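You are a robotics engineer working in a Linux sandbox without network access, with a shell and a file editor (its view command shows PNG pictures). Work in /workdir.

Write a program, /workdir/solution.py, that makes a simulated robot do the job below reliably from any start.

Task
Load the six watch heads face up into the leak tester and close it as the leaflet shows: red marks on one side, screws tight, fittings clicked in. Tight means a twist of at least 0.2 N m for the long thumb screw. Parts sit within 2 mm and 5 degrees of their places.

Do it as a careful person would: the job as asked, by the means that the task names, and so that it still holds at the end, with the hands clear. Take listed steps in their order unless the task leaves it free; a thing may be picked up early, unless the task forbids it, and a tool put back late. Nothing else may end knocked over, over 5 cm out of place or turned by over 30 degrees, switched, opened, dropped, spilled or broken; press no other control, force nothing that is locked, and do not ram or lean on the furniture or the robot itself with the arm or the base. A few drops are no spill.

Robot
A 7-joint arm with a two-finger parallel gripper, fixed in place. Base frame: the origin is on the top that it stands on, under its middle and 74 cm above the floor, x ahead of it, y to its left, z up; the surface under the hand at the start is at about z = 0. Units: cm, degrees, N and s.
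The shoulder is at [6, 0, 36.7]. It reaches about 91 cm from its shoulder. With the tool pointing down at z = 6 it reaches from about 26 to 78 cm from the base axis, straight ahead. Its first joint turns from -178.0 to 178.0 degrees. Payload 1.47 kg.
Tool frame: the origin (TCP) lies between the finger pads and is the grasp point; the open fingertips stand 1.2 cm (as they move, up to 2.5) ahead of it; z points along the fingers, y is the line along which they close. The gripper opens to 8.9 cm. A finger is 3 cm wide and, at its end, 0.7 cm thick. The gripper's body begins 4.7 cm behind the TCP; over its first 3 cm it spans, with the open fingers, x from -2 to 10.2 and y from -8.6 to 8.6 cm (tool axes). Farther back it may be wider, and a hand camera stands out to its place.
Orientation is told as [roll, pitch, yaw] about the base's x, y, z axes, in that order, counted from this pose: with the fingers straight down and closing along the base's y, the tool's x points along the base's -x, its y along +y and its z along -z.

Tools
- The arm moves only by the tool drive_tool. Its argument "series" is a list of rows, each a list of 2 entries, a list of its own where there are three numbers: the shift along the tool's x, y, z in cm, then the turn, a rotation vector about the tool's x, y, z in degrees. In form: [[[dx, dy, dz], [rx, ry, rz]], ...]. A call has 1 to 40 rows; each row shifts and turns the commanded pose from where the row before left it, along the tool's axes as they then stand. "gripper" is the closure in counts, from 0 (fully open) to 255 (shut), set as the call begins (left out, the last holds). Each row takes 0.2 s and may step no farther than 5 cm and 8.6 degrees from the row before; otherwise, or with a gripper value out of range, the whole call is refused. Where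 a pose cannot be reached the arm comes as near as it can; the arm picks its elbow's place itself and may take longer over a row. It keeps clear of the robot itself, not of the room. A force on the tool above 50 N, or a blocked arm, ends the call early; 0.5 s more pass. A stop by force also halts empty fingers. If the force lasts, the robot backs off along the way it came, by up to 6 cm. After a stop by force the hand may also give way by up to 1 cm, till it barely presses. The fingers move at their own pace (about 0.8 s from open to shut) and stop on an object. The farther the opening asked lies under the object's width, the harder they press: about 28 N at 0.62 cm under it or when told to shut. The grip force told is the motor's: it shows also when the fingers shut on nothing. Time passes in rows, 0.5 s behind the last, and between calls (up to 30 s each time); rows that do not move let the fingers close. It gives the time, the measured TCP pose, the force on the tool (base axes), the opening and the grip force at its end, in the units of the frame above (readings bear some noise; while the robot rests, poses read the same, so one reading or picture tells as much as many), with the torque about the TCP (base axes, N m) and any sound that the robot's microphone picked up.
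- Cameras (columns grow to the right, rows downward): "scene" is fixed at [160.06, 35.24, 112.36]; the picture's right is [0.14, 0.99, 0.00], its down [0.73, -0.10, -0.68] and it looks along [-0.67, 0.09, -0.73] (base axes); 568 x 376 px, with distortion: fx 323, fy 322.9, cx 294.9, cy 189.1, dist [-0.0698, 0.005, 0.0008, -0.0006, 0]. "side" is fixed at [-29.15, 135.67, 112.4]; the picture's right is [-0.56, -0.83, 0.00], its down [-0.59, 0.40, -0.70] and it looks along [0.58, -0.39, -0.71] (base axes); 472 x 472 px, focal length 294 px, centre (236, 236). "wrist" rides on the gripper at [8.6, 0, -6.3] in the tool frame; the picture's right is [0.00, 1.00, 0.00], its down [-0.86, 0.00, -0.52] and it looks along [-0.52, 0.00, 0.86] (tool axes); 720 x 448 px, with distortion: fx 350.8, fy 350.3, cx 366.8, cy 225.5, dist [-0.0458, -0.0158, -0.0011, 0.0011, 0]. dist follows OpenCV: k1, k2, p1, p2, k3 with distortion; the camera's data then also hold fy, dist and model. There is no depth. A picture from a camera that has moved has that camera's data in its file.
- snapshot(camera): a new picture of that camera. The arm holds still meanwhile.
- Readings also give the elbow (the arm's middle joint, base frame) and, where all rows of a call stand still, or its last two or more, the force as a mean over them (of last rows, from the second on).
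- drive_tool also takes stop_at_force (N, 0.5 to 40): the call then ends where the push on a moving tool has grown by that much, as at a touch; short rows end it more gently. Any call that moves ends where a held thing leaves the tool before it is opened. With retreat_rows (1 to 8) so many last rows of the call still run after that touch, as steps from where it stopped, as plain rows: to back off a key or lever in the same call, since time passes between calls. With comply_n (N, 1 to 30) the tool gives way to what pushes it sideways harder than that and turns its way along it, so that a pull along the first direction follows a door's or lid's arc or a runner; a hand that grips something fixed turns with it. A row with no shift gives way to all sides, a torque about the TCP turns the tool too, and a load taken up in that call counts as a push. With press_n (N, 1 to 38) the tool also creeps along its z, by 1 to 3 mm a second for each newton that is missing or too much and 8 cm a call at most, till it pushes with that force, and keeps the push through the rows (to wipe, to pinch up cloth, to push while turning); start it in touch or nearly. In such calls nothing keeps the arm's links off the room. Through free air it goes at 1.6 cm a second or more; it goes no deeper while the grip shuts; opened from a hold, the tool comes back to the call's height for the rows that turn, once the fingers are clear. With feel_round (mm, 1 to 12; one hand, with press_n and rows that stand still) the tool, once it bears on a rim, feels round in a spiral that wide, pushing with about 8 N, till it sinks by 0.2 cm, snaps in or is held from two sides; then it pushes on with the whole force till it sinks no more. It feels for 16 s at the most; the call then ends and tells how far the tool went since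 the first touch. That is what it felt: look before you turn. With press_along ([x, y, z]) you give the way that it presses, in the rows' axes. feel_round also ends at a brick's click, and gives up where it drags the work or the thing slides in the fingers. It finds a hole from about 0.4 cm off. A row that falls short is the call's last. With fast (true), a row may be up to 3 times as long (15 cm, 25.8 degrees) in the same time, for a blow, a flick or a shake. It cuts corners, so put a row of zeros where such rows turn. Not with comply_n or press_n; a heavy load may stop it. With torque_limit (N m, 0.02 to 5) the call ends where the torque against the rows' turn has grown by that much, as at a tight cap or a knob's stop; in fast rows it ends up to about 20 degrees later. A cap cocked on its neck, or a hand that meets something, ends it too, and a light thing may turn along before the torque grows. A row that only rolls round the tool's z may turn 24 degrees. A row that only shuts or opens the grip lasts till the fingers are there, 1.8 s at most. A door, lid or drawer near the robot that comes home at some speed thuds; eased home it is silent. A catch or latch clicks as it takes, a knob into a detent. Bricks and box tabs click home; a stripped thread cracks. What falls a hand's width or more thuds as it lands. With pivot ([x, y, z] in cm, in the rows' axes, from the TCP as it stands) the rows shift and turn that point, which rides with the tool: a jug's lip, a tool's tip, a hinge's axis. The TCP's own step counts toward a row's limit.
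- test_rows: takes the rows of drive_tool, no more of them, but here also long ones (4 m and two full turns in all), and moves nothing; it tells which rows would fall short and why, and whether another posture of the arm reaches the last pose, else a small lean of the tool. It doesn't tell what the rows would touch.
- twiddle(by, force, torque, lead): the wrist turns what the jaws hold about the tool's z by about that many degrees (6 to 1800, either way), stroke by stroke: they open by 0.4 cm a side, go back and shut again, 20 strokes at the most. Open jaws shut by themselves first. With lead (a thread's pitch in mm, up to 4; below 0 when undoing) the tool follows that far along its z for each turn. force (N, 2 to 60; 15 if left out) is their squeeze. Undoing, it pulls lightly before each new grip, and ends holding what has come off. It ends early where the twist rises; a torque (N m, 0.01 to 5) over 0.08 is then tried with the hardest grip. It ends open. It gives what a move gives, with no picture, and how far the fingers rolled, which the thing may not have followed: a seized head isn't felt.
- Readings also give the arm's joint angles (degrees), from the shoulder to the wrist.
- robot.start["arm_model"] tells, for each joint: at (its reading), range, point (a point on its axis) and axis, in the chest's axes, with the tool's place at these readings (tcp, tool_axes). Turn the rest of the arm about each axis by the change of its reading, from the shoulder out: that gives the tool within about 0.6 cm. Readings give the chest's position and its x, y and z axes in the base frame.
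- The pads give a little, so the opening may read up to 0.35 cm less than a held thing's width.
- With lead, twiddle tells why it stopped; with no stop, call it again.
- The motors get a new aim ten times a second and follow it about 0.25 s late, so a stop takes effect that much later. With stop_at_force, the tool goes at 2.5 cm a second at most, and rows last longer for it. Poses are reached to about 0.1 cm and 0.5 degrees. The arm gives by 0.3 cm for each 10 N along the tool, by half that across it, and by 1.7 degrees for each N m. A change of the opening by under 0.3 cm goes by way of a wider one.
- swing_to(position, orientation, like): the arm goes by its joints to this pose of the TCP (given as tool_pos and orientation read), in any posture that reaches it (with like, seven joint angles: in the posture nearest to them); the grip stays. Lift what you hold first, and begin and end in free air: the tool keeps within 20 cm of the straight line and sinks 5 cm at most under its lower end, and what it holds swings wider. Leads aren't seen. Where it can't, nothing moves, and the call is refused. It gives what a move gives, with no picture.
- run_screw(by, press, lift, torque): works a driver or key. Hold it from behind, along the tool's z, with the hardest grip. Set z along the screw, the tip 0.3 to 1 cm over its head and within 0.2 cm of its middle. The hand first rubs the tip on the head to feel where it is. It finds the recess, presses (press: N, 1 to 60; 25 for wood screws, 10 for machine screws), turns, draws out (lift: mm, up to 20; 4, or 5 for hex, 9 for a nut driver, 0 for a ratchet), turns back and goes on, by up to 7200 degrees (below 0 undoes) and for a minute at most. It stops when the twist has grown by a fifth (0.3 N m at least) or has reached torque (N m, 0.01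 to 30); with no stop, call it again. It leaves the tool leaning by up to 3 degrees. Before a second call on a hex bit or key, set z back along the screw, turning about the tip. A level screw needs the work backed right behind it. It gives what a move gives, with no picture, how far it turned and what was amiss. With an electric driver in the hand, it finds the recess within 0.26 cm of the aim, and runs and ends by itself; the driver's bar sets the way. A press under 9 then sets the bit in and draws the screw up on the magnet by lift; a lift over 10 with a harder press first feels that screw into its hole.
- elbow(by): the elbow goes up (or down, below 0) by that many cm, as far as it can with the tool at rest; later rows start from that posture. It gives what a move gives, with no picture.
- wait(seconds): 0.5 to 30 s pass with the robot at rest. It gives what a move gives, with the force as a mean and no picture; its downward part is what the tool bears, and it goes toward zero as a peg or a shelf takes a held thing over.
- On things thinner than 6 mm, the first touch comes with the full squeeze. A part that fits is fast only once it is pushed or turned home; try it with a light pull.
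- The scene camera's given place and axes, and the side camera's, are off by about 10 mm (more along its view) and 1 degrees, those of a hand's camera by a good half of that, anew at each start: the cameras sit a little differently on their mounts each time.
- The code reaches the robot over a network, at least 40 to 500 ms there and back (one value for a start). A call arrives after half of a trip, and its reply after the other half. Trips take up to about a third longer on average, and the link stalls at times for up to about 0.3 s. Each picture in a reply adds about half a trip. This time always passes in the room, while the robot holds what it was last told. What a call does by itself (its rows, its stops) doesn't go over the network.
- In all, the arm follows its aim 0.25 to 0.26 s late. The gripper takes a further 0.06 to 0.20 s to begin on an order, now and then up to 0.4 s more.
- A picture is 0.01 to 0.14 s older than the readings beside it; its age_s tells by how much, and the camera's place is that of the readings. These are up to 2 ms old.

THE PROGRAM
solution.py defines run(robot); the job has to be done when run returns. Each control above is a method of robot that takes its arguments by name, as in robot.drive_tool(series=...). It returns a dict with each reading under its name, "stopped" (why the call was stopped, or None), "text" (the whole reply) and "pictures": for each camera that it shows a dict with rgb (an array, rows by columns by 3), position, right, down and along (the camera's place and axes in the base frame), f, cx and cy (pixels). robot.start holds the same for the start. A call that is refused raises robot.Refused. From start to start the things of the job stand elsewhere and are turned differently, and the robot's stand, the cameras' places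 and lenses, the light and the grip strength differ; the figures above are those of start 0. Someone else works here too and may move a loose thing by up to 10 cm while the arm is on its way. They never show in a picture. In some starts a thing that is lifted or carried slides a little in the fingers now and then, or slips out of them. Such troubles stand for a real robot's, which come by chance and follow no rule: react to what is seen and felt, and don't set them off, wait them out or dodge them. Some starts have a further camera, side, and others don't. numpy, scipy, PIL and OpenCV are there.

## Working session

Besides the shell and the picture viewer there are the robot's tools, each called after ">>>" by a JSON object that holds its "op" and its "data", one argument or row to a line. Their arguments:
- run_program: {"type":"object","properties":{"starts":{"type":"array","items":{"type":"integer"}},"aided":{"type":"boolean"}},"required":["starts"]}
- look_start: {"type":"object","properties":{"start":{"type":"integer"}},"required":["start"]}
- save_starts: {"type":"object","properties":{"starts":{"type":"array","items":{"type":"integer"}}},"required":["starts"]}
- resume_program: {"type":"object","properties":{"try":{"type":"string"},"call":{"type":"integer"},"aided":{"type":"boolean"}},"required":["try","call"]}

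Start 0 reads:
time: 0.0
tool_pos: [40.66, -30.88, 33.04]
orientation: [0.0, 0.0, 0.0]
ft_force: [-0.1, 0.2, -0.3]
wrist_torque: [-0.03, -0.01, -0.01]
grip_width: 8.87
finger_force: 0.0
joint angles: [-44.4, -1.0, 2.7, 117.6, 0.0, 63.4, 138.3]
elbow: [9.54, -3.27, 65.96]
chest position: [-0.01, -0.01, 36.71]
chest axes: [[1.0, 0.0, 0.0], [0.0, 1.0, 0.0], [0.0, 0.0, 1.0]]
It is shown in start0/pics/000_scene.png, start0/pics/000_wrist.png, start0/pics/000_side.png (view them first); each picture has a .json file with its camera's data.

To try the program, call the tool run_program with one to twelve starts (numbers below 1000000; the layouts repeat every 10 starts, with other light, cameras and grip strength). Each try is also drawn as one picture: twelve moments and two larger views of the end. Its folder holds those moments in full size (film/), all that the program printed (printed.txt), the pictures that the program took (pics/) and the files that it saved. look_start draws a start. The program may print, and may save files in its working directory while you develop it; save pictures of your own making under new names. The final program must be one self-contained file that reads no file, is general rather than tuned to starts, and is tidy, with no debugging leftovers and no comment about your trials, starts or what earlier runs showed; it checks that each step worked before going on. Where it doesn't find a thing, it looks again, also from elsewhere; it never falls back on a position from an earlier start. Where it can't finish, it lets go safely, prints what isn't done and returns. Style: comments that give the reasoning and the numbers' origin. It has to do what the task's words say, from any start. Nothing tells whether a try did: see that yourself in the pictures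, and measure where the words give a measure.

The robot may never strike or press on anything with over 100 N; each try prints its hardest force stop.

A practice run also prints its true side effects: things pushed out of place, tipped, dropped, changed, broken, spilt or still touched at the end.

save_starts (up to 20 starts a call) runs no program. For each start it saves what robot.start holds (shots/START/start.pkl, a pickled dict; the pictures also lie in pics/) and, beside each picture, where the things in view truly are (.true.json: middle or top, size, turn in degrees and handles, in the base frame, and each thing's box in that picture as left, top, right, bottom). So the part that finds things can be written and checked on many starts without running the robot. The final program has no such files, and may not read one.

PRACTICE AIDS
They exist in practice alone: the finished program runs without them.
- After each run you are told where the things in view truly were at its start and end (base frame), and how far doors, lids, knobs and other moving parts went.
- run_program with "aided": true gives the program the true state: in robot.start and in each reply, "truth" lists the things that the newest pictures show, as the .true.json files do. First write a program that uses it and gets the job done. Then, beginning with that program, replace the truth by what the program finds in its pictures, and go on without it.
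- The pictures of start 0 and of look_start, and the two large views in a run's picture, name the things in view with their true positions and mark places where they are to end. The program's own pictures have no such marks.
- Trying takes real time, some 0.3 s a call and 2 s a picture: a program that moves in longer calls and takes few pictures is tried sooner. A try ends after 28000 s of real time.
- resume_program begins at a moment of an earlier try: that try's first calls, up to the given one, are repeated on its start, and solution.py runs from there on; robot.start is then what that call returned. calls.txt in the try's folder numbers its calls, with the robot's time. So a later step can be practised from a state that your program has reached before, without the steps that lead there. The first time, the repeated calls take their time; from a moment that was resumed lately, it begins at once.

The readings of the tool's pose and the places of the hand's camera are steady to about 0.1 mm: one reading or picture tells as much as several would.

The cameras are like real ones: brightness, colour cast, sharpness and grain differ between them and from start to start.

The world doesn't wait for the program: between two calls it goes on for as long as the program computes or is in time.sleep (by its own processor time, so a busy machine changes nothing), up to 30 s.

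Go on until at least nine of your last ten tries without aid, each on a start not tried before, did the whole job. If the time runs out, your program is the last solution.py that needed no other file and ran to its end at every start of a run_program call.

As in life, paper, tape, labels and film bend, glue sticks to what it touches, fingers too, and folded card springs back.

```bash
cd /workdir; ls -laR . | head -50; cat start0/pics/*.json; nproc; free -g; python3 -c "import cv2, numpy, scipy; print(cv2.__version__, numpy.__version__, scipy.__version__)"
```

```text
.:
total 16
drwxr-xr-x  4 agent agent 4096 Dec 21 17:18 .
drwxr-xr-x 22 root  root  4096 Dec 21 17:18 ..
drwxr-xr-x  2 agent agent 4096 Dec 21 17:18 pics
drwxr-xr-x  3 agent agent 4096 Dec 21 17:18 start0

./pics:
total 8
drwxr-xr-x 2 agent agent 4096 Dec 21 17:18 .
drwxr-xr-x 4 agent agent 4096 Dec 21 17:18 ..

./start0:
total 12
drwxr-xr-x 3 agent agent 4096 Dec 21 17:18 .
drwxr-xr-x 4 agent agent 4096 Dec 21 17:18 ..
drwxr-xr-x 2 agent agent 4096 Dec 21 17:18 pics

./start0/pics:
total 1128
drwxr-xr-x 2 agent agent   4096 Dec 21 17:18 .
drwxr-xr-x 3 agent agent   4096 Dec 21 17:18 ..
-rw-r--r-- 1 agent agent    274 Jan  1  1970 000_scene.json
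-rw-r--r-- 1 agent agent 330465 Jan  1  1970 000_scene.png
-rw-r--r-- 1 agent agent    198 Jan  1  1970 000_side.json
-rw-r--r-- 1 agent agent 376979 Jan  1  1970 000_side.png
-rw-r--r-- 1 agent agent    274 Jan  1  1970 000_wrist.json
-rw-r--r-- 1 agent agent 420899 Jan  1  1970 000_wrist.png
{"position": [160.06, 35.24, 112.36], "right": [0.1354, 0.9908, 0.0], "down": [0.7277, -0.0994, -0.6787], "along": [-0.6724, 0.0919, -0.7344], "f": 323.0, "cx": 294.9, "cy": 189.1, "fy": 322.9, "dist": [-0.0698, 0.005, 0.0008, -0.0006, 0], "model": "radial", "age_s": 0.016}{"position": [-29.15, 135.67, 112.4], "right": [-0.5595, -0.8288, 0.0], "down": [-0.5898, 0.3982, -0.7026], "along": [0.5823, -0.3931, -0.7116], "f": 294.4, "cx": 236.0, "cy": 236.0, "age_s": 0.045}{"position": [32.08, -30.88, 39.33], "right": [-0.0002, 1.0, -0.0011], "down": [0.8555, 0.0007, 0.5179], "along": [0.5179, -0.0008, -0.8555], "f": 350.8, "cx": 366.8, "cy": 225.5, "fy": 350.3, "dist": [-0.0458, -0.0158, -0.0011, 0.0011, 0], "model": "radial", "age_s": 0.03}2
               total        used        free      shared  buff/cache   available
Mem:               3           0           3           0           0           3
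Swap:              0           0           0
4.12.0 2.3.5 1.16.1
```

View /workdir/start0/pics/000_scene.png

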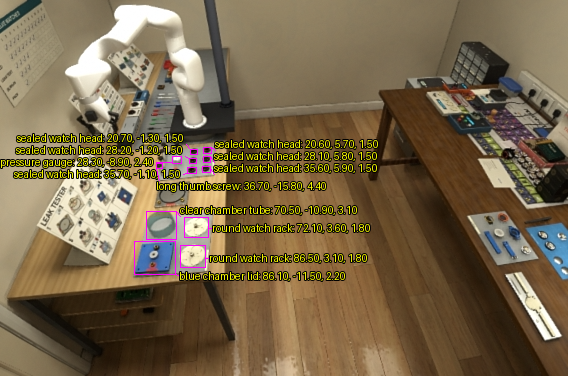

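View /workdir/start0/pics/000_wrist.png

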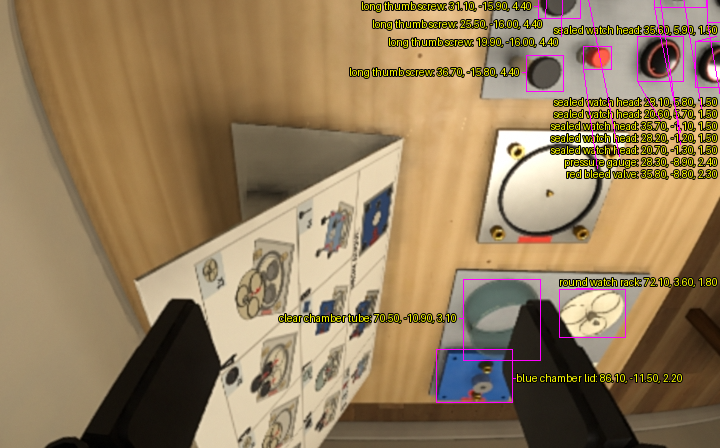

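View /workdir/start0/pics/000_side.png

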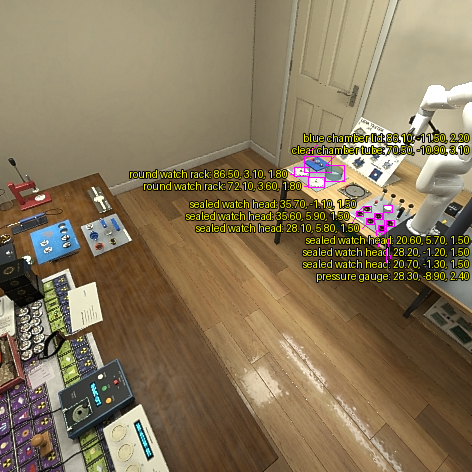

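>>> {"op": "save_starts", "data": {
  "starts": [0,1,2,3,4,5,6,7,8,9,10,11,12,13,14,15,16,17,18,19]
}}

```text
shots/0: start.pkl, pics/000_scene.true.json, pics/000_wrist.true.json, pics/000_side.true.json
shots/1: start.pkl, pics/000_scene.true.json, pics/000_wrist.true.json, pics/000_side.true.json
shots/2: start.pkl, pics/000_scene.true.json, pics/000_wrist.true.json, pics/000_side.true.json
shots/3: start.pkl, pics/000_scene.true.json, pics/000_wrist.true.json, pics/000_side.true.json
shots/4: start.pkl, pics/000_scene.true.json, pics/000_wrist.true.json, pics/000_side.true.json
shots/5: start.pkl, pics/000_scene.true.json, pics/000_wrist.true.json, pics/000_side.true.json
shots/6: start.pkl, pics/000_scene.true.json, pics/000_wrist.true.json, pics/000_side.true.json
shots/7: start.pkl, pics/000_scene.true.json, pics/000_wrist.true.json, pics/000_side.true.json
shots/8: start.pkl, pics/000_scene.true.json, pics/000_wrist.true.json, pics/000_side.true.json
shots/9: start.pkl, pics/000_scene.true.json, pics/000_wrist.true.json, pics/000_side.true.json
shots/10: start.pkl, pics/000_scene.true.json, pics/000_wrist.true.json, pics/000_side.true.json
shots/11: start.pkl, pics/000_scene.true.json, pics/000_wrist.true.json, pics/000_side.true.json
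shots/12: start.pkl, pics/000_scene.true.json, pics/000_wrist.true.json, pics/000_side.true.json
shots/13: start.pkl, pics/000_scene.true.json, pics/000_wrist.true.json, pics/000_side.true.json
shots/14: start.pkl, pics/000_scene.true.json, pics/000_wrist.true.json, pics/000_side.true.json
shots/15: start.pkl, pics/000_scene.true.json, pics/000_wrist.true.json, pics/000_side.true.json
shots/16: start.pkl, pics/000_scene.true.json, pics/000_wrist.true.json, pics/000_side.true.json
shots/17: start.pkl, pics/000_scene.true.json, pics/000_wrist.true.json, pics/000_side.true.json
shots/18: start.pkl, pics/000_scene.true.json, pics/000_wrist.true.json, pics/000_side.true.json
shots/19: start.pkl, pics/000_scene.true.json, pics/000_wrist.true.json, pics/000_side.true.json
```

```bash
cd /workdir; cat shots/0/pics/000_scene.true.json; echo; cat shots/0/pics/000_wrist.true.json; echo; python3 -c "
import pickle
s=pickle.load(open('shots/0/start.pkl','rb'))
for k,v in s.items():
    if k!='pictures': print(k, ':', v)
for k,v in s['pictures'].items(): print(k,{a:(b if a!='rgb' else b.shape) for a,b in v.items()})
"; ls shots/0/pics
```

```text
{"time_s": 0.0, "things": [{"name": "round watch rack", "centre": [86.5, 3.1, 1.8], "size": [10.1, 10.1, 2.4], "yaw": 178.0, "tilt": 0, "foot_top_z": [0.6, 3.0], "box": [180, 245, 205, 267]}, {"name": "round watch rack", "centre": [72.1, 3.6, 1.8], "size": [10.1, 10.1, 2.4], "yaw": 178.0, "tilt": 0, "foot_top_z": [0.6, 3.0], "box": [184, 217, 208, 237]}, {"name": "clear chamber tube", "centre": [70.5, -10.9, 3.1], "size": [11.2, 11.2, 5.0], "yaw": 178.0, "tilt": 0, "foot_top_z": [0.6, 5.6], "box": [146, 211, 176, 239]}, {"name": "blue chamber lid", "centre": [86.1, -11.5, 2.2], "size": [13.2, 13.2, 3.2], "yaw": 178.0, "tilt": 0, "foot_top_z":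 [0.6, 3.8], "box": [134, 241, 175, 274]}, {"name": "sealed watch head", "centre": [35.6, 5.9, 1.5], "size": [3.9, 3.9, 1.0], "yaw": -109.0, "tilt": 0, "foot_top_z": [1.0, 2.1], "box": [202, 166, 210, 172]}, {"name": "sealed watch head", "centre": [28.1, 5.8, 1.5], "size": [3.9, 3.9, 1.0], "yaw": -86.0, "tilt": 0, "foot_top_z": [1.0, 2.1], "box": [203, 156, 210, 162]}, {"name": "sealed watch head", "centre": [20.6, 5.7, 1.5], "size": [3.9, 3.9, 1.0], "yaw": -63.0, "tilt": 0, "foot_top_z": [1.0, 2.1], "box": [203, 147, 211, 153]}, {"name": "sealed watch head", "centre": [35.7, -1.1, 1.5], "size": [3.9, 3.9, 1.0], "yaw": -40.0, "tilt": 0, "foot_top_z": [1.0, 2.1], "box": [187, 167, 196, 173]}, {"name": "sealed watch head", "centre": [28.2, -1.2, 1.5], "size": [3.9, 3.9, 1.0], "yaw": -17.0, "tilt": 0, "foot_top_z": [1.0, 2.1], "box": [189, 158, 196, 163]}, {"name": "sealed watch head", "centre": [20.7, -1.3, 1.5], "size": [3.9, 3.9, 1.0], "yaw": 6.0, "tilt": 0, "foot_top_z": [1.0, 2.1], "box": [190, 149, 197, 154]}, {"name": "long thumb screw", "centre": [36.7, -15.8, 4.4], "size": [2.6, 2.6, 7.1], "yaw": -179.0, "tilt": 0, "foot_top_z": [0.8, 7.9], "box": [156, 163, 162, 168]}, {"name": "long thumb screw", "centre": [31.1, -15.9, 4.4], "size": [2.6, 2.6, 7.1], "yaw": -179.0, "tilt": 0, "foot_top_z": [0.8, 7.9]}, {"name": "long thumb screw", "centre": [25.5, -16.0, 4.4], "size": [2.6, 2.6, 7.1], "yaw": -179.0, "tilt": 0, "foot_top_z": [0.8, 7.9]}, {"name": "long thumb screw", "centre": [19.9, -16.0, 4.4], "size": [2.6, 2.6, 7.1], "yaw": -179.0, "tilt": 0, "foot_top_z": [0.8, 7.9]}, {"name": "pressure gauge", "centre": [28.3, -8.9, 2.4], "size": [4.2, 4.2, 3.2], "yaw": -179.0, "tilt": 0, "foot_top_z": [0.8, 4.0], "box": [172, 156, 181, 163]}, {"name": "red bleed valve", "centre":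 [35.8, -8.8, 2.3], "size": [1.8, 1.8, 2.9], "yaw": -179.0, "tilt": 0, "foot_top_z": [0.8, 3.7]}]}
{"time_s": 0.0, "things": [{"name": "round watch rack", "centre": [86.5, 3.1, 1.8], "size": [10.1, 10.1, 2.4], "yaw": 178.0, "tilt": 0, "foot_top_z": [0.6, 3.0]}, {"name": "round watch rack", "centre": [72.1, 3.6, 1.8], "size": [10.1, 10.1, 2.4], "yaw": 178.0, "tilt": 0, "foot_top_z": [0.6, 3.0], "box": [559, 289, 625, 337]}, {"name": "clear chamber tube", "centre": [70.5, -10.9, 3.1], "size": [11.2, 11.2, 5.0], "yaw": 178.0, "tilt": 0, "foot_top_z": [0.6, 5.6], "box": [463, 279, 540, 360]}, {"name": "blue chamber lid", "centre": [86.1, -11.5, 2.2], "size": [13.2, 13.2, 3.2], "yaw": 178.0, "tilt": 0, "foot_top_z": [0.6, 3.8], "box": [436, 349, 512, 402]}, {"name": "sealed watch head", "centre": [35.6, 5.9, 1.5], "size": [3.9, 3.9, 1.0], "yaw": -109.0, "tilt": 0, "foot_top_z": [1.0, 2.1], "box": [695, 41, 737, 87]}, {"name": "sealed watch head", "centre": [28.1, 5.8, 1.5], "size": [3.9, 3.9, 1.0], "yaw": -86.0, "tilt": 0, "foot_top_z": [1.0, 2.1], "box": [707, -34, 752, 22]}, {"name": "sealed watch head", "centre": [20.6, 5.7, 1.5], "size": [3.9, 3.9, 1.0], "yaw": -63.0, "tilt": 0, "foot_top_z": [1.0, 2.1], "box": [681, -74, 721, -15]}, {"name": "sealed watch head", "centre": [35.7, -1.1, 1.5], "size": [3.9, 3.9, 1.0], "yaw": -40.0, "tilt": 0, "foot_top_z": [1.0, 2.1], "box": [637, 36, 683, 81]}, {"name": "sealed watch head", "centre": [28.2, -1.2, 1.5], "size": [3.9, 3.9, 1.0], "yaw": -17.0, "tilt": 0, "foot_top_z": [1.0, 2.1], "box": [654, -49, 706, 7]}, {"name": "sealed watch head", "centre": [20.7, -1.3, 1.5], "size": [3.9, 3.9, 1.0], "yaw": 6.0, "tilt": 0, "foot_top_z": [1.0, 2.1], "box": [652, -113, 708, -57]}, {"name": "long thumb screw", "centre": [36.7, -15.8, 4.4],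 "size": [2.6, 2.6, 7.1], "yaw": -179.0, "tilt": 0, "foot_top_z": [0.8, 7.9], "box": [526, 55, 563, 91]}, {"name": "long thumb screw", "centre": [31.1, -15.9, 4.4], "size": [2.6, 2.6, 7.1], "yaw": -179.0, "tilt": 0, "foot_top_z": [0.8, 7.9], "box": [538, -22, 580, 18]}, {"name": "long thumb screw", "centre": [25.5, -16.0, 4.4], "size": [2.6, 2.6, 7.1], "yaw": -179.0, "tilt": 0, "foot_top_z": [0.8, 7.9], "box": [549, -109, 596, -61]}, {"name": "long thumb screw", "centre": [19.9, -16.0, 4.4], "size": [2.6, 2.6, 7.1], "yaw": -179.0, "tilt": 0, "foot_top_z": [0.8, 7.9], "box": [565, -147, 583, -140]}, {"name": "pressure gauge", "centre": [28.3, -8.9, 2.4], "size": [4.2, 4.2, 3.2], "yaw": -179.0, "tilt": 0, "foot_top_z": [0.8, 4.0], "box": [588, -64, 651, -1]}, {"name": "red bleed valve", "centre": [35.8, -8.8, 2.3], "size": [1.8, 1.8, 2.9], "yaw": -179.0, "tilt": 0, "foot_top_z": [0.8, 3.7], "box": [583, 46, 611, 69]}]}
stopped : None
text : time: 0.0
tool_pos: [40.66, -30.88, 33.04]
orientation: [0.0, 0.0, 0.0]
ft_force: [-0.1, 0.2, -0.3]
wrist_torque: [-0.03, -0.01, -0.01]
grip_width: 8.87
finger_force: 0.0
joint angles: [-44.4, -1.0, 2.7, 117.6, 0.0, 63.4, 138.3]
elbow: [9.54, -3.27, 65.96]
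chest position: [-0.01, -0.01, 36.71]
chest axes: [[1.0, 0.0, 0.0], [0.0, 1.0, 0.0], [0.0, 0.0, 1.0]]
time : 0.0
tool_pos : [40.66, -30.88, 33.04]
orientation : [0.0, 0.0, 0.0]
ft_force : [-0.1, 0.2, -0.3]
wrist_torque : [-0.03, -0.01, -0.01]
grip_width : 8.87
finger_force : 0.0
joint angles : [-44.4, -1.0, 2.7, 117.6, 0.0, 63.4, 138.3]
elbow : [9.54, -3.27, 65.96]
chest position : [-0.01, -0.01, 36.71]
chest axes : [[1.0, 0.0, 0.0], [0.0, 1.0, 0.0], [0.0, 0.0, 1.0]]
arm_model : {'at': [-44.45, -1.02, 2.73, 117.59, 0.04, 63.43, 138.25], 'range': [[-175.0, 175.0], [-116.0, 118.0], [-175.0, 175.0], [-3.0, 181.0], [-175.0, 175.0], [-95.0, 178.0], [-175.0, 175.0]], 'point': [[6.0, 0.0, 0.0], [6.0, 0.0, 0.0], [5.63, 0.37, 29.3], [9.55, -3.13, 29.39], [34.99, -25.82, 21.0], [34.99, -25.82, 21.0], [40.66, -30.88, 11.3]], 'axis': [[0.0, 0.0, 1.0], [0.7003, 0.7139, 0.0], [-0.0127, 0.0125, 0.9998], [0.6655, 0.7464, -0.0008], [0.6674, -0.5955, -0.4473], [0.6657, 0.7462, -0.0001], [-0.0001, -0.0001, -1.0]], 'slides': [False, False, False, False, False, False, False], 'tcp': [40.66, -30.89, -3.68], 'tool_axes': [[-1.0, -0.0002, 0.0001], [-0.0002, 1.0, -0.0001], [-0.0001, -0.0001, -1.0]]}
scene {'position': array([160.06,  35.24, 112.36]), 'right': array([0.1354, 0.9908, 0.    ]), 'down': array([ 0.7277, -0.0994, -0.6787]), 'along': array([-0.6724,  0.0919, -0.7344]), 'f': 323.0, 'cx': 294.9, 'cy': 189.1, 'fy': 322.9, 'dist': array([-0.0698,  0.005 ,  0.0008, -0.0006,  0.    ]), 'model': 'radial', 'age_s': 0.016, 'rgb': (376, 568, 3)}
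wrist {'position': array([ 32.08, -30.88,  39.33]), 'right': array([-2.0e-04,  1.0e+00, -1.1e-03]), 'down': array([8.555e-01, 7.000e-04, 5.179e-01]), 'along': array([ 5.179e-01, -8.000e-04, -8.555e-01]), 'f': 350.8, 'cx': 366.8, 'cy': 225.5, 'fy': 350.3, 'dist': array([-0.0458, -0.0158, -0.0011,  0.0011,  0.    ]), 'model': 'radial', 'age_s': 0.03, 'rgb': (448, 720, 3)}
side {'position': array([-29.15, 135.67, 112.4 ]), 'right': array([-0.5595, -0.8288,  0.    ]), 'down': array([-0.5898,  0.3982, -0.7026]), 'along': array([ 0.5823, -0.3931, -0.7116]), 'f': 294.4, 'cx': 236.0, 'cy': 236.0, 'age_s': 0.045, 'rgb': (472, 472, 3)}
000_scene.json
000_scene.png
000_scene.true.json
000_side.json
000_side.png
000_side.true.json
000_wrist.json
000_wrist.png
000_wrist.true.json
```

```bash
cd /workdir; mkdir -p v; python3 -c "
import cv2, numpy as np
ims=[cv2.imread(f'shots/{i}/pics/000_scene.png') for i in range(10)]
print([i.shape for i in ims])
ims=[cv2.resize(i,(568,376)) for i in ims]+[np.zeros((376,568,3),np.uint8)]*2
cv2.imwrite('v/scenes.png',np.vstack([np.hstack(ims[i*3:i*3+3]) for i in range(4)]))
ims=[cv2.imread(f'shots/{i}/pics/000_wrist.png') for i in range(10)]
print([i.shape for i in ims])
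ims=[cv2.resize(i,(600,373)) for i in ims]+[np.zeros((373,600,3),np.uint8)]*2
cv2.imwrite('v/wrists.png',np.vstack([np.hstack(ims[i*3:i*3+3]) for i in range(4)]))
"
```

```text
[(376, 568, 3), (376, 568, 3), (376, 568, 3), (376, 568, 3), (376, 568, 3), (376, 568, 3), (376, 568, 3), (376, 568, 3), (376, 568, 3), (376, 568, 3)]
[(448, 720, 3), (448, 720, 3), (448, 720, 3), (448, 720, 3), (448, 720, 3), (448, 720, 3), (448, 720, 3), (448, 720, 3), (448, 720, 3), (448, 720, 3)]
```

View /workdir/v/scenes.png

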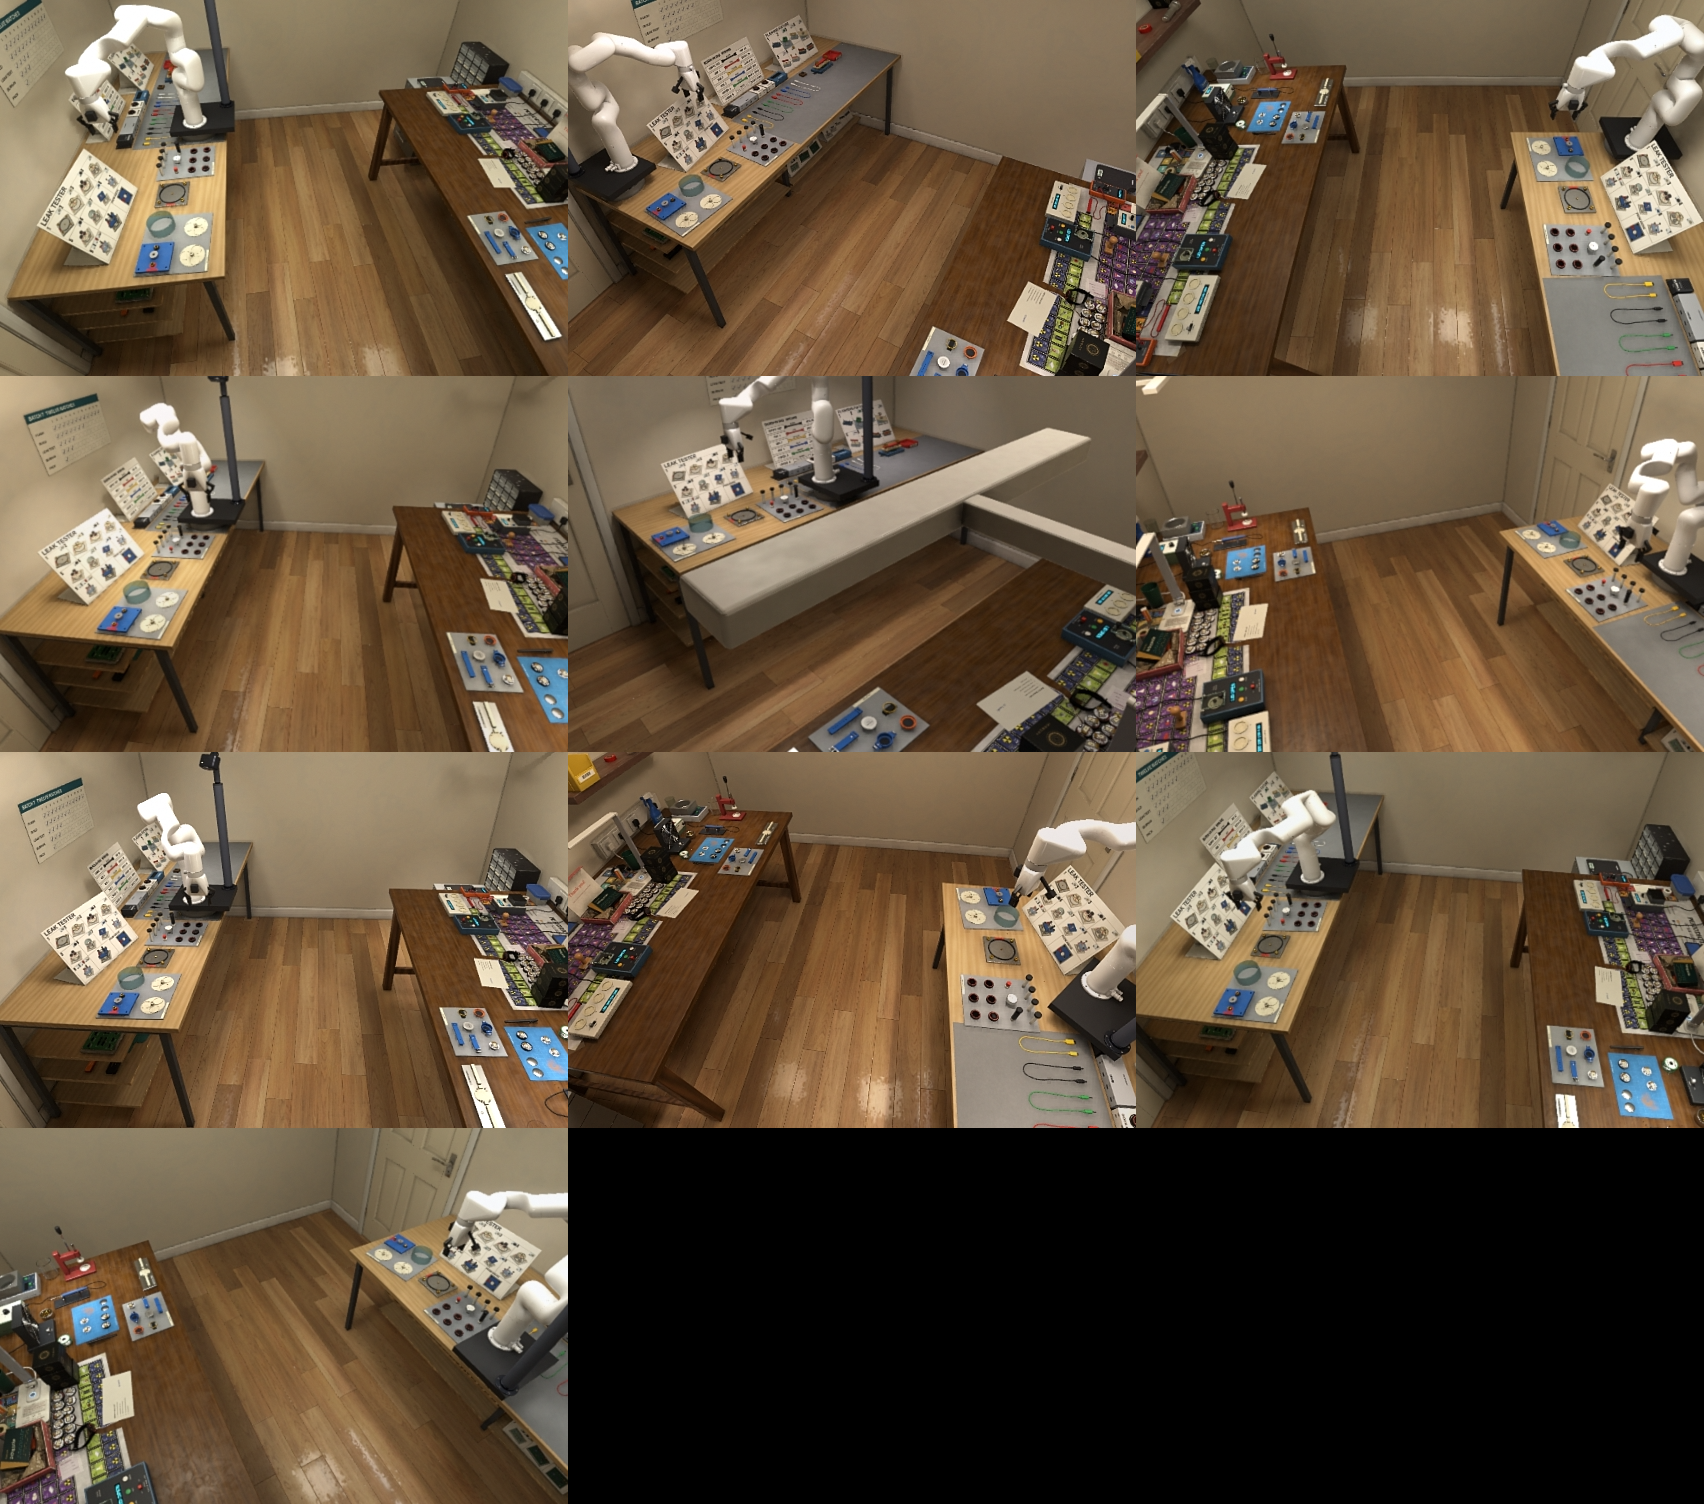

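View /workdir/v/wrists.png

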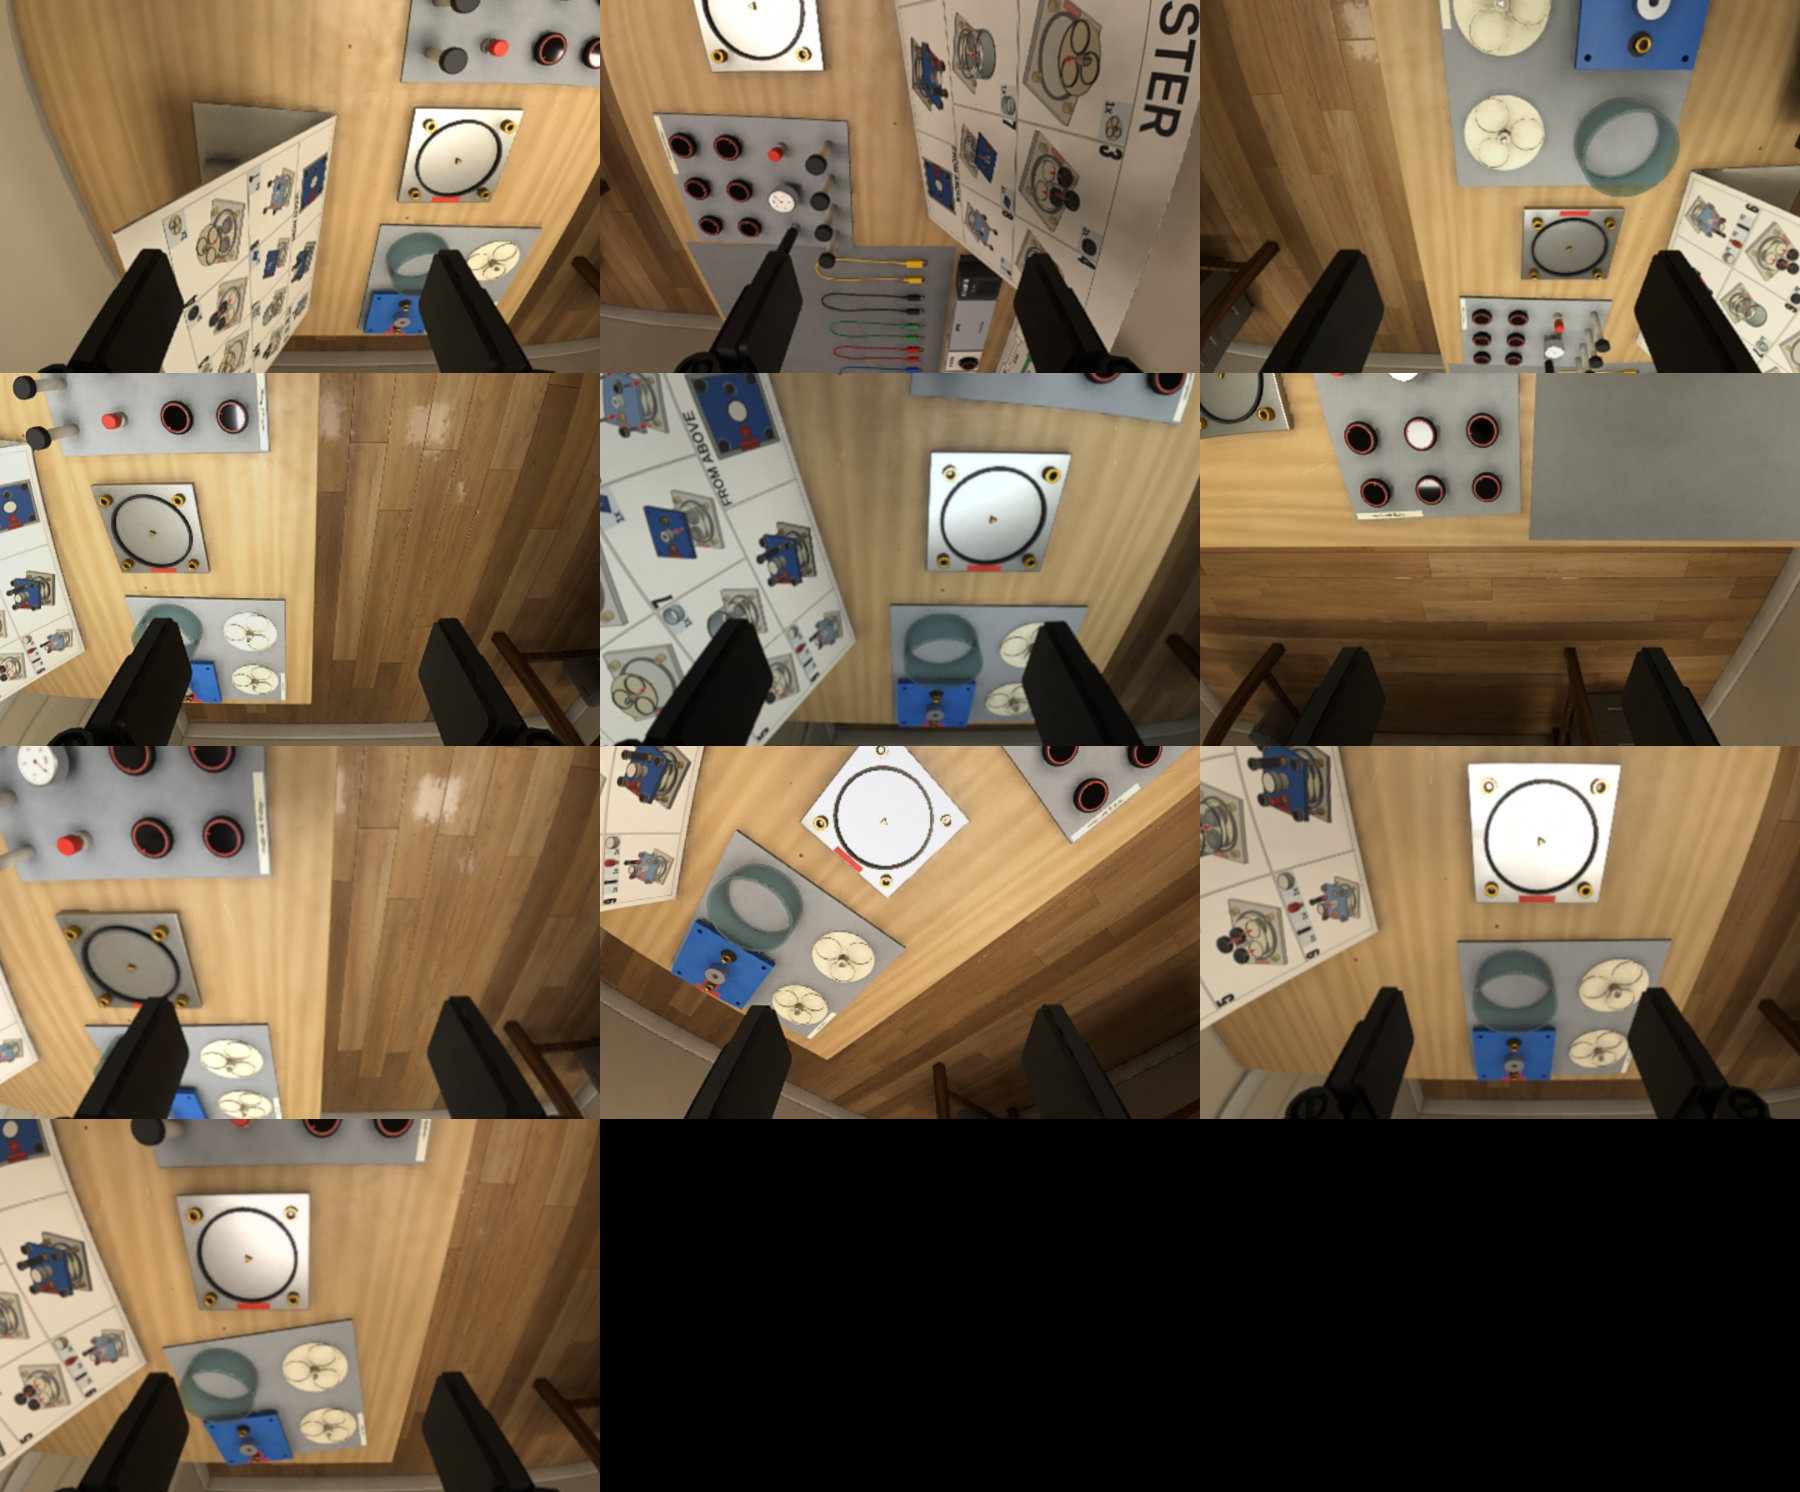

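```bash
cd /workdir; python3 -c "
import pickle, json, glob
for i in range(20):
    s=pickle.load(open(f'shots/{i}/start.pkl','rb'))
    print(i,s['tool_pos'],s['orientation'],s['joint angles'],list(s['pictures']), s['chest position'], s['pictures']['scene']['position'])
    seen=[]
    for f in glob.glob(f'shots/{i}/pics/*.true.json'):
        for t in json.load(open(f))['things']:
            k=(t['name'],tuple(t['centre']),t['yaw'])
            if k not in seen: seen.append(k)
    if i<12:
      print('    ', '; '.join(f'{k[0].split()[-1]} {k[1][0]},{k[1][1]},{k[1][2]} {k[2]:.0f}' for k in seen if 'head' not in k[0]))
"
```

```text
0 [40.66, -30.88, 33.04] [0.0, 0.0, 0.0] [-44.4, -1.0, 2.7, 117.6, 0.0, 63.4, 138.3] ['scene', 'wrist', 'side'] [-0.01, -0.01, 36.71] [160.06  35.24 112.36]
     rack 86.5,3.1,1.8 178; rack 72.1,3.6,1.8 178; tube 70.5,-10.9,3.1 178; lid 86.1,-11.5,2.2 178; screw 36.7,-15.8,4.4 -179; screw 31.1,-15.9,4.4 -179; screw 25.5,-16.0,4.4 -179; screw 19.9,-16.0,4.4 -179; gauge 28.3,-8.9,2.4 -179; valve 35.8,-8.8,2.3 -179
1 [44.21, -17.92, 33.47] [0.0, 0.0, 0.0] [-50.5, -10.1, 24.0, 125.6, 4.6, 63.7, 151.2] ['scene', 'wrist', 'side'] [0.01, 0.0, 36.71] [ -80.69 -182.    141.04]
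     rack -1.4,-47.3,1.8 -6; rack 12.9,-48.7,1.8 -6; tube 15.4,-34.3,3.1 -6; lid -0.1,-32.8,2.2 -6; screw 51.8,-29.4,4.4 -3; screw 57.4,-29.6,4.4 -3; screw 63.0,-29.9,4.4 -3; screw 68.6,-30.2,4.4 -3; gauge 59.8,-36.8,2.4 -3; valve 52.3,-36.4,2.3 -3
2 [9.33, -45.96, 30.66] [0.0, 0.0, 0.0] [-85.6, -0.4, -0.2, 120.9, 0.0, 59.5, 94.2] ['scene', 'wrist', 'side'] [0.01, 0.0, 36.71] [ 121.24 -103.9   129.6 ]
     rack 0.7,-46.5,1.8 1; rack 15.1,-46.3,1.8 1; tube 15.9,-31.7,3.1 1; lid 0.3,-31.9,2.2 1; screw 51.8,-29.0,4.4 -2; screw 57.4,-29.3,4.4 -2; screw 63.0,-29.5,4.4 -2; screw 68.6,-29.7,4.4 -2; gauge 59.9,-36.4,2.4 -2; valve 52.4,-36.1,2.3 -2
3 [40.03, 14.08, 34.82] [0.0, 0.0, 0.0] [73.1, -29.2, -43.3, 132.9, -20.8, 70.5, -139.1] ['scene', 'wrist', 'side'] [0.0, -0.01, 36.7] [173.93  72.45  99.21]
     rack 86.7,3.6,1.8 179; rack 72.3,3.9,1.8 179; tube 71.0,-10.6,3.1 179; lid 86.6,-11.0,2.2 179; screw 35.9,-16.5,4.4 -180; screw 30.3,-16.5,4.4 -180; screw 24.7,-16.5,4.4 -180; screw 19.1,-16.5,4.4 -180; gauge 27.5,-9.5,2.4 -180; valve 35.0,-9.5,2.3 -180
4 [45.16, -19.15, 27.45] [0.0, 0.0, 0.0] [-29.9, -2.8, 3.8, 129.2, 0.2, 53.6, 153.8] ['scene', 'wrist', 'side'] [0.01, 0.01, 36.71] [152.37 190.03 104.66]
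     rack 87.1,0.7,1.8 179; rack 72.7,0.8,1.8 179; tube 71.6,-13.8,3.1 179; lid 87.2,-13.9,2.2 179; screw 34.9,-15.5,4.4 176; screw 29.3,-15.1,4.4 176; gauge 26.9,-8.0,2.4 176; valve 34.4,-8.4,2.3 176; pump 19.5,-7.5,4.8 176; leaflet 52.7,-39.6,13.3 -171
5 [48.12, 8.5, 33.78] [0.0, 0.0, 0.0] [94.1, -32.0, -70.7, 122.0, -31.7, 72.5, -142.9] ['scene', 'wrist', 'side'] [-0.01, -0.01, 36.7] [167.48 105.23 123.31]
     rack 45.8,-61.4,1.8 93; rack 45.1,-47.0,1.8 93; tube 30.5,-46.7,3.1 93; lid 31.2,-62.3,2.2 93; screw 30.2,-10.8,4.4 92; screw 29.9,-5.2,4.4 92; screw 29.7,0.4,4.4 92; screw 29.4,6.0,4.4 92; gauge 36.8,-2.1,2.4 92; valve 37.1,-9.6,2.3 92
6 [36.46, 13.08, 24.34] [0.0, 0.0, 0.0] [68.2, -27.8, -44.6, 150.9, -24.5, 52.3, -137.4] ['scene', 'wrist', 'side'] [0.01, -0.0, 36.7] [205.49  68.91 115.95]
     rack 84.9,1.5,1.8 -178; rack 70.5,1.0,1.8 -178; tube 70.0,-13.6,3.1 -178; lid 85.6,-13.1,2.2 -178; screw 35.9,-16.5,4.4 -180; screw 30.3,-16.5,4.4 -180; screw 24.7,-16.5,4.4 -180; screw 19.1,-16.5,4.4 -180; gauge 27.5,-9.5,2.4 -180; valve 35.0,-9.5,2.3 -180
7 [45.24, 9.75, 32.93] [0.0, 0.0, 0.0] [92.5, -37.9, -65.8, 127.4, -35.7, 73.8, -136.5] ['scene', 'wrist', 'side'] [-0.0, -0.0, 36.71] [  8.13 114.5  116.46]
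     rack 76.0,-9.8,1.8 139; rack 65.1,-0.4,1.8 139; tube 54.8,-10.8,3.1 139; lid 66.6,-21.0,2.2 139; screw 26.0,15.8,4.4 135; screw 22.0,19.8,4.4 135; screw 18.0,23.8,4.4 135; screw 14.1,27.7,4.4 135; gauge 25.0,26.7,2.4 135; valve 30.3,21.4,2.3 135
8 [52.03, -12.04, 26.34] [0.0, -0.1, 0.1] [61.5, 47.2, -91.2, 117.8, 50.4, 72.3, 129.5] ['scene', 'wrist', 'side'] [-0.01, 0.01, 36.7] [182.6   80.95 144.29]
     rack 86.4,3.3,1.8 -179; rack 72.0,3.1,1.8 -179; tube 71.2,-11.5,3.1 -179; lid 86.8,-11.3,2.2 -179; screw 36.8,-15.0,4.4 -175; screw 31.2,-15.5,4.4 -175; screw 25.6,-15.9,4.4 -175; screw 20.1,-16.4,4.4 -175; gauge 27.9,-8.7,2.4 -175; valve 35.3,-8.1,2.3 -175
9 [46.21, -2.02, 28.86] [0.0, 0.0, 0.0] [74.8, -33.8, -69.7, 132.4, -35.1, 65.3, -154.9] ['scene', 'wrist', 'side'] [0.0, -0.0, 36.7] [-26.94 120.05 123.75]
     rack 83.6,2.0,1.8 -170; rack 69.4,-0.6,1.8 -170; tube 71.0,-15.1,3.1 -170; lid 86.4,-12.3,2.2 -170; screw 37.1,-15.0,4.4 -180; screw 31.5,-15.0,4.4 -180; screw 25.9,-15.1,4.4 -180; screw 20.3,-15.1,4.4 -180; gauge 28.7,-8.0,2.4 -180; valve 36.2,-8.0,2.3 -180
10 [51.35, -14.67, 24.14] [0.0, 0.0, 0.0] [3.7, 7.9, -22.2, 123.0, 3.9, 49.7, 159.2] ['scene', 'wrist', 'side'] [-0.0, -0.0, 36.68] [-27.14 159.79  93.08]
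     rack 86.5,3.1,1.8 178; rack 72.1,3.6,1.8 178; tube 70.5,-10.9,3.1 178; lid 86.1,-11.5,2.2 178; screw 36.7,-15.8,4.4 -179; screw 25.5,-16.0,4.4 -179; screw 19.9,-16.0,4.4 -179; gauge 28.3,-8.9,2.4 -179; valve 35.8,-8.8,2.3 -179; pump 20.8,-9.0,4.8 -179
11 [26.53, -27.51, 23.95] [0.0, 0.0, 0.0] [-58.8, -17.2, 5.6, 150.0, 2.3, 47.2, 125.1] ['scene', 'wrist', 'side'] [-0.02, -0.0, 36.7] [123.71 -75.89 125.16]
     rack -1.4,-47.3,1.8 -6; rack 12.9,-48.7,1.8 -6; tube 15.4,-34.3,3.1 -6; lid -0.1,-32.8,2.2 -6; screw 51.8,-29.4,4.4 -3; screw 57.4,-29.6,4.4 -3; screw 63.0,-29.9,4.4 -3; screw 68.6,-30.2,4.4 -3; gauge 59.8,-36.8,2.4 -3; valve 52.3,-36.4,2.3 -3
12 [16.47, -38.97, 31.67] [0.0, 0.0, 0.0] [-80.4, -11.9, 5.2, 131.4, 1.2, 60.5, 104.1] ['scene', 'wrist', 'side'] [0.02, -0.01, 36.71] [142.7  -77.66 101.02]
13 [42.59, -12.52, 33.98] [0.0, 0.0, 0.0] [-45.3, -18.0, 24.0, 131.5, 7.9, 65.2, 154.3] ['scene', 'wrist', 'side'] [-0.01, 0.01, 36.7] [148.35  25.04 119.49]
14 [45.93, -5.71, 28.48] [0.0, 0.0, 0.1] [-96.2, -52.7, 72.7, 130.5, 51.0, 77.6, 131.7] ['scene', 'wrist', 'side'] [0.0, 0.0, 36.72] [181.31 159.85 105.16]
15 [16.09, -49.13, 30.53] [0.0, 0.0, 0.0] [-74.8, 7.2, -3.8, 112.0, 0.5, 60.9, 101.2] ['scene', 'wrist', 'side'] [-0.0, -0.01, 36.68] [ 176.52 -170.27  111.47]
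16 [43.42, 16.54, 26.0] [0.0, 0.0, 0.0] [64.1, -8.4, -39.5, 135.8, -6.9, 50.9, -150.7] ['scene', 'wrist', 'side'] [-0.02, -0.0, 36.69] [162.63  17.28 101.68]
17 [45.3, -9.58, 30.68] [0.0, 0.0, 0.1] [-102.5, -54.2, 69.9, 128.0, 50.3, 81.9, 125.8] ['scene', 'wrist', 'side'] [-0.01, 0.0, 36.69] [ 21.04 147.56 102.11]
18 [45.02, -10.82, 28.49] [0.0, 0.0, 0.1] [-104.5, -54.0, 72.8, 130.1, 52.0, 78.7, 123.7] ['scene', 'wrist', 'side'] [-0.01, -0.01, 36.71] [209.38  81.12 109.35]
19 [51.54, -14.05, 25.57] [0.0, -0.1, 0.1] [58.5, 46.8, -89.9, 118.3, 50.5, 70.9, 127.1] ['scene', 'wrist', 'side'] [0.01, 0.01, 36.71] [152.62 105.61 118.61]
```

```bash
cd /workdir; cat > lib0.py <<'EOF'
import numpy as np, cv2, json, pickle
from scipy.spatial.transform import Rotation as Rot
R0=np.diag([-1.,1,-1])
def rpy2R(o): return Rot.from_euler('xyz',o,degrees=True).as_matrix()@R0
def R2rpy(R): return Rot.from_matrix(R@R0).as_euler('xyz',degrees=True)
CAMP=np.array([8.6,0,-6.3]); CAMR=np.array([[0,1,0],[-0.8555,0,-0.5179],[-0.5179,0,0.8555]]).T
class Arm:
    def __init__(s,robot):
        s.r=robot; s.last=robot.start; s.p=np.array(s.last['tool_pos']); s.R=rpy2R(s.last['orientation']); s.n=0
    def sync(s):
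        s.p=np.array(s.last['tool_pos']); s.R=rpy2R(s.last['orientation'])
    def rows(s,p,R,step=4.0,ang=8.0):
        p=np.array(p,float)
        rv=Rot.from_matrix(s.R.T@R).as_rotvec()
        n=int(max(1,np.ceil(np.linalg.norm(p-s.p)/step),np.ceil(np.degrees(np.linalg.norm(rv))/ang)))
        out=[];Rc=s.R
        for i in range(n):
            out.append([(Rc.T@(p-s.p)/n).tolist(),np.degrees(rv/n).tolist()])
            Rc=Rc@Rot.from_rotvec(rv/n).as_matrix()
        return out
    def go(s,p,R,step=4.0,ang=8.0,**k):
        rows=s.rows(p,R,step,ang)
        for i in range(0,len(rows),40):
            s.last=s.r.drive_tool(series=rows[i:i+40],**k)
        s.p=np.array(p,float); s.R=R
        e=np.array(s.last['tool_pos'])-s.p
        print('go',np.round(p,2),np.round(R2rpy(R),1),'err',e.round(2),np.round(s.last['orientation'],1),s.last['stopped'],s.last['joint angles'],s.last['ft_force'],list(s.last.get('pictures',{})))
        if s.last['stopped'] or np.linalg.norm(e)>0.5: print(s.last['text']); s.sync()
        return s.last
    def snap(s,name,cam='wrist'):
        r=s.r.snapshot(camera=cam)
        pic=r['pictures'][cam]
        pickle.dump(dict(pic=pic,pos=s.last['tool_pos'],ori=s.last['orientation'],truth=r.get('truth')),open(f'{name}.pkl','wb'))
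        return r
def look_pose(eye,target,up):
    a=np.array(target,float)-eye; a/=np.linalg.norm(a)
    r=np.cross(a,up); r/=np.linalg.norm(r); d=np.cross(a,r)
    Rc=np.array([r,d,a]).T
    R=Rc@CAMR.T
    R=Rot.from_matrix(R).as_matrix()
    return np.array(eye)-R@CAMP,R
EOF
cat lib0.py > solution.py; cat >> solution.py <<'EOF'
def run(robot):
    a=Arm(robot)
    print(robot.start.get('truth'))
    a.go([45,-10,35],rpy2R([0,0,0]))
    print(a.last['text']); print(a.last.keys())
    a.go([50,-8,32],rpy2R([0,0,-90]))
    r=a.snap('a0'); print(r.keys(), r['text'], r.get('truth'))
    a.go([55,-15,20],rpy2R([0,-25,-90]))
    r=a.snap('a1'); print(r.get('truth'))
    a.go([52,-7,20],rpy2R([0,0,0]))
    r=a.snap('a2')
    a.go([52,-5,8],rpy2R([0,0,0]))
    r=a.snap('a3')
    a.go([52,-5,20],rpy2R([0,0,0]))
    a.go([72,-4,20],rpy2R([0,0,0]))
    r=a.snap('a4')
    a.go([72,3.6,9],rpy2R([0,0,0]))
    r=a.snap('a5')
    a.go([72,-4,20],rpy2R([0,0,0]))
    a.go([82,-11,14],rpy2R([0,-25,0]))
    r=a.snap('a6')
    a.go([60,-4,25],rpy2R([0,0,0]))
    a.go([35,-4,20],rpy2R([0,20,0]))
    r=a.snap('a7')
EOF
```

```text
(no output)
```

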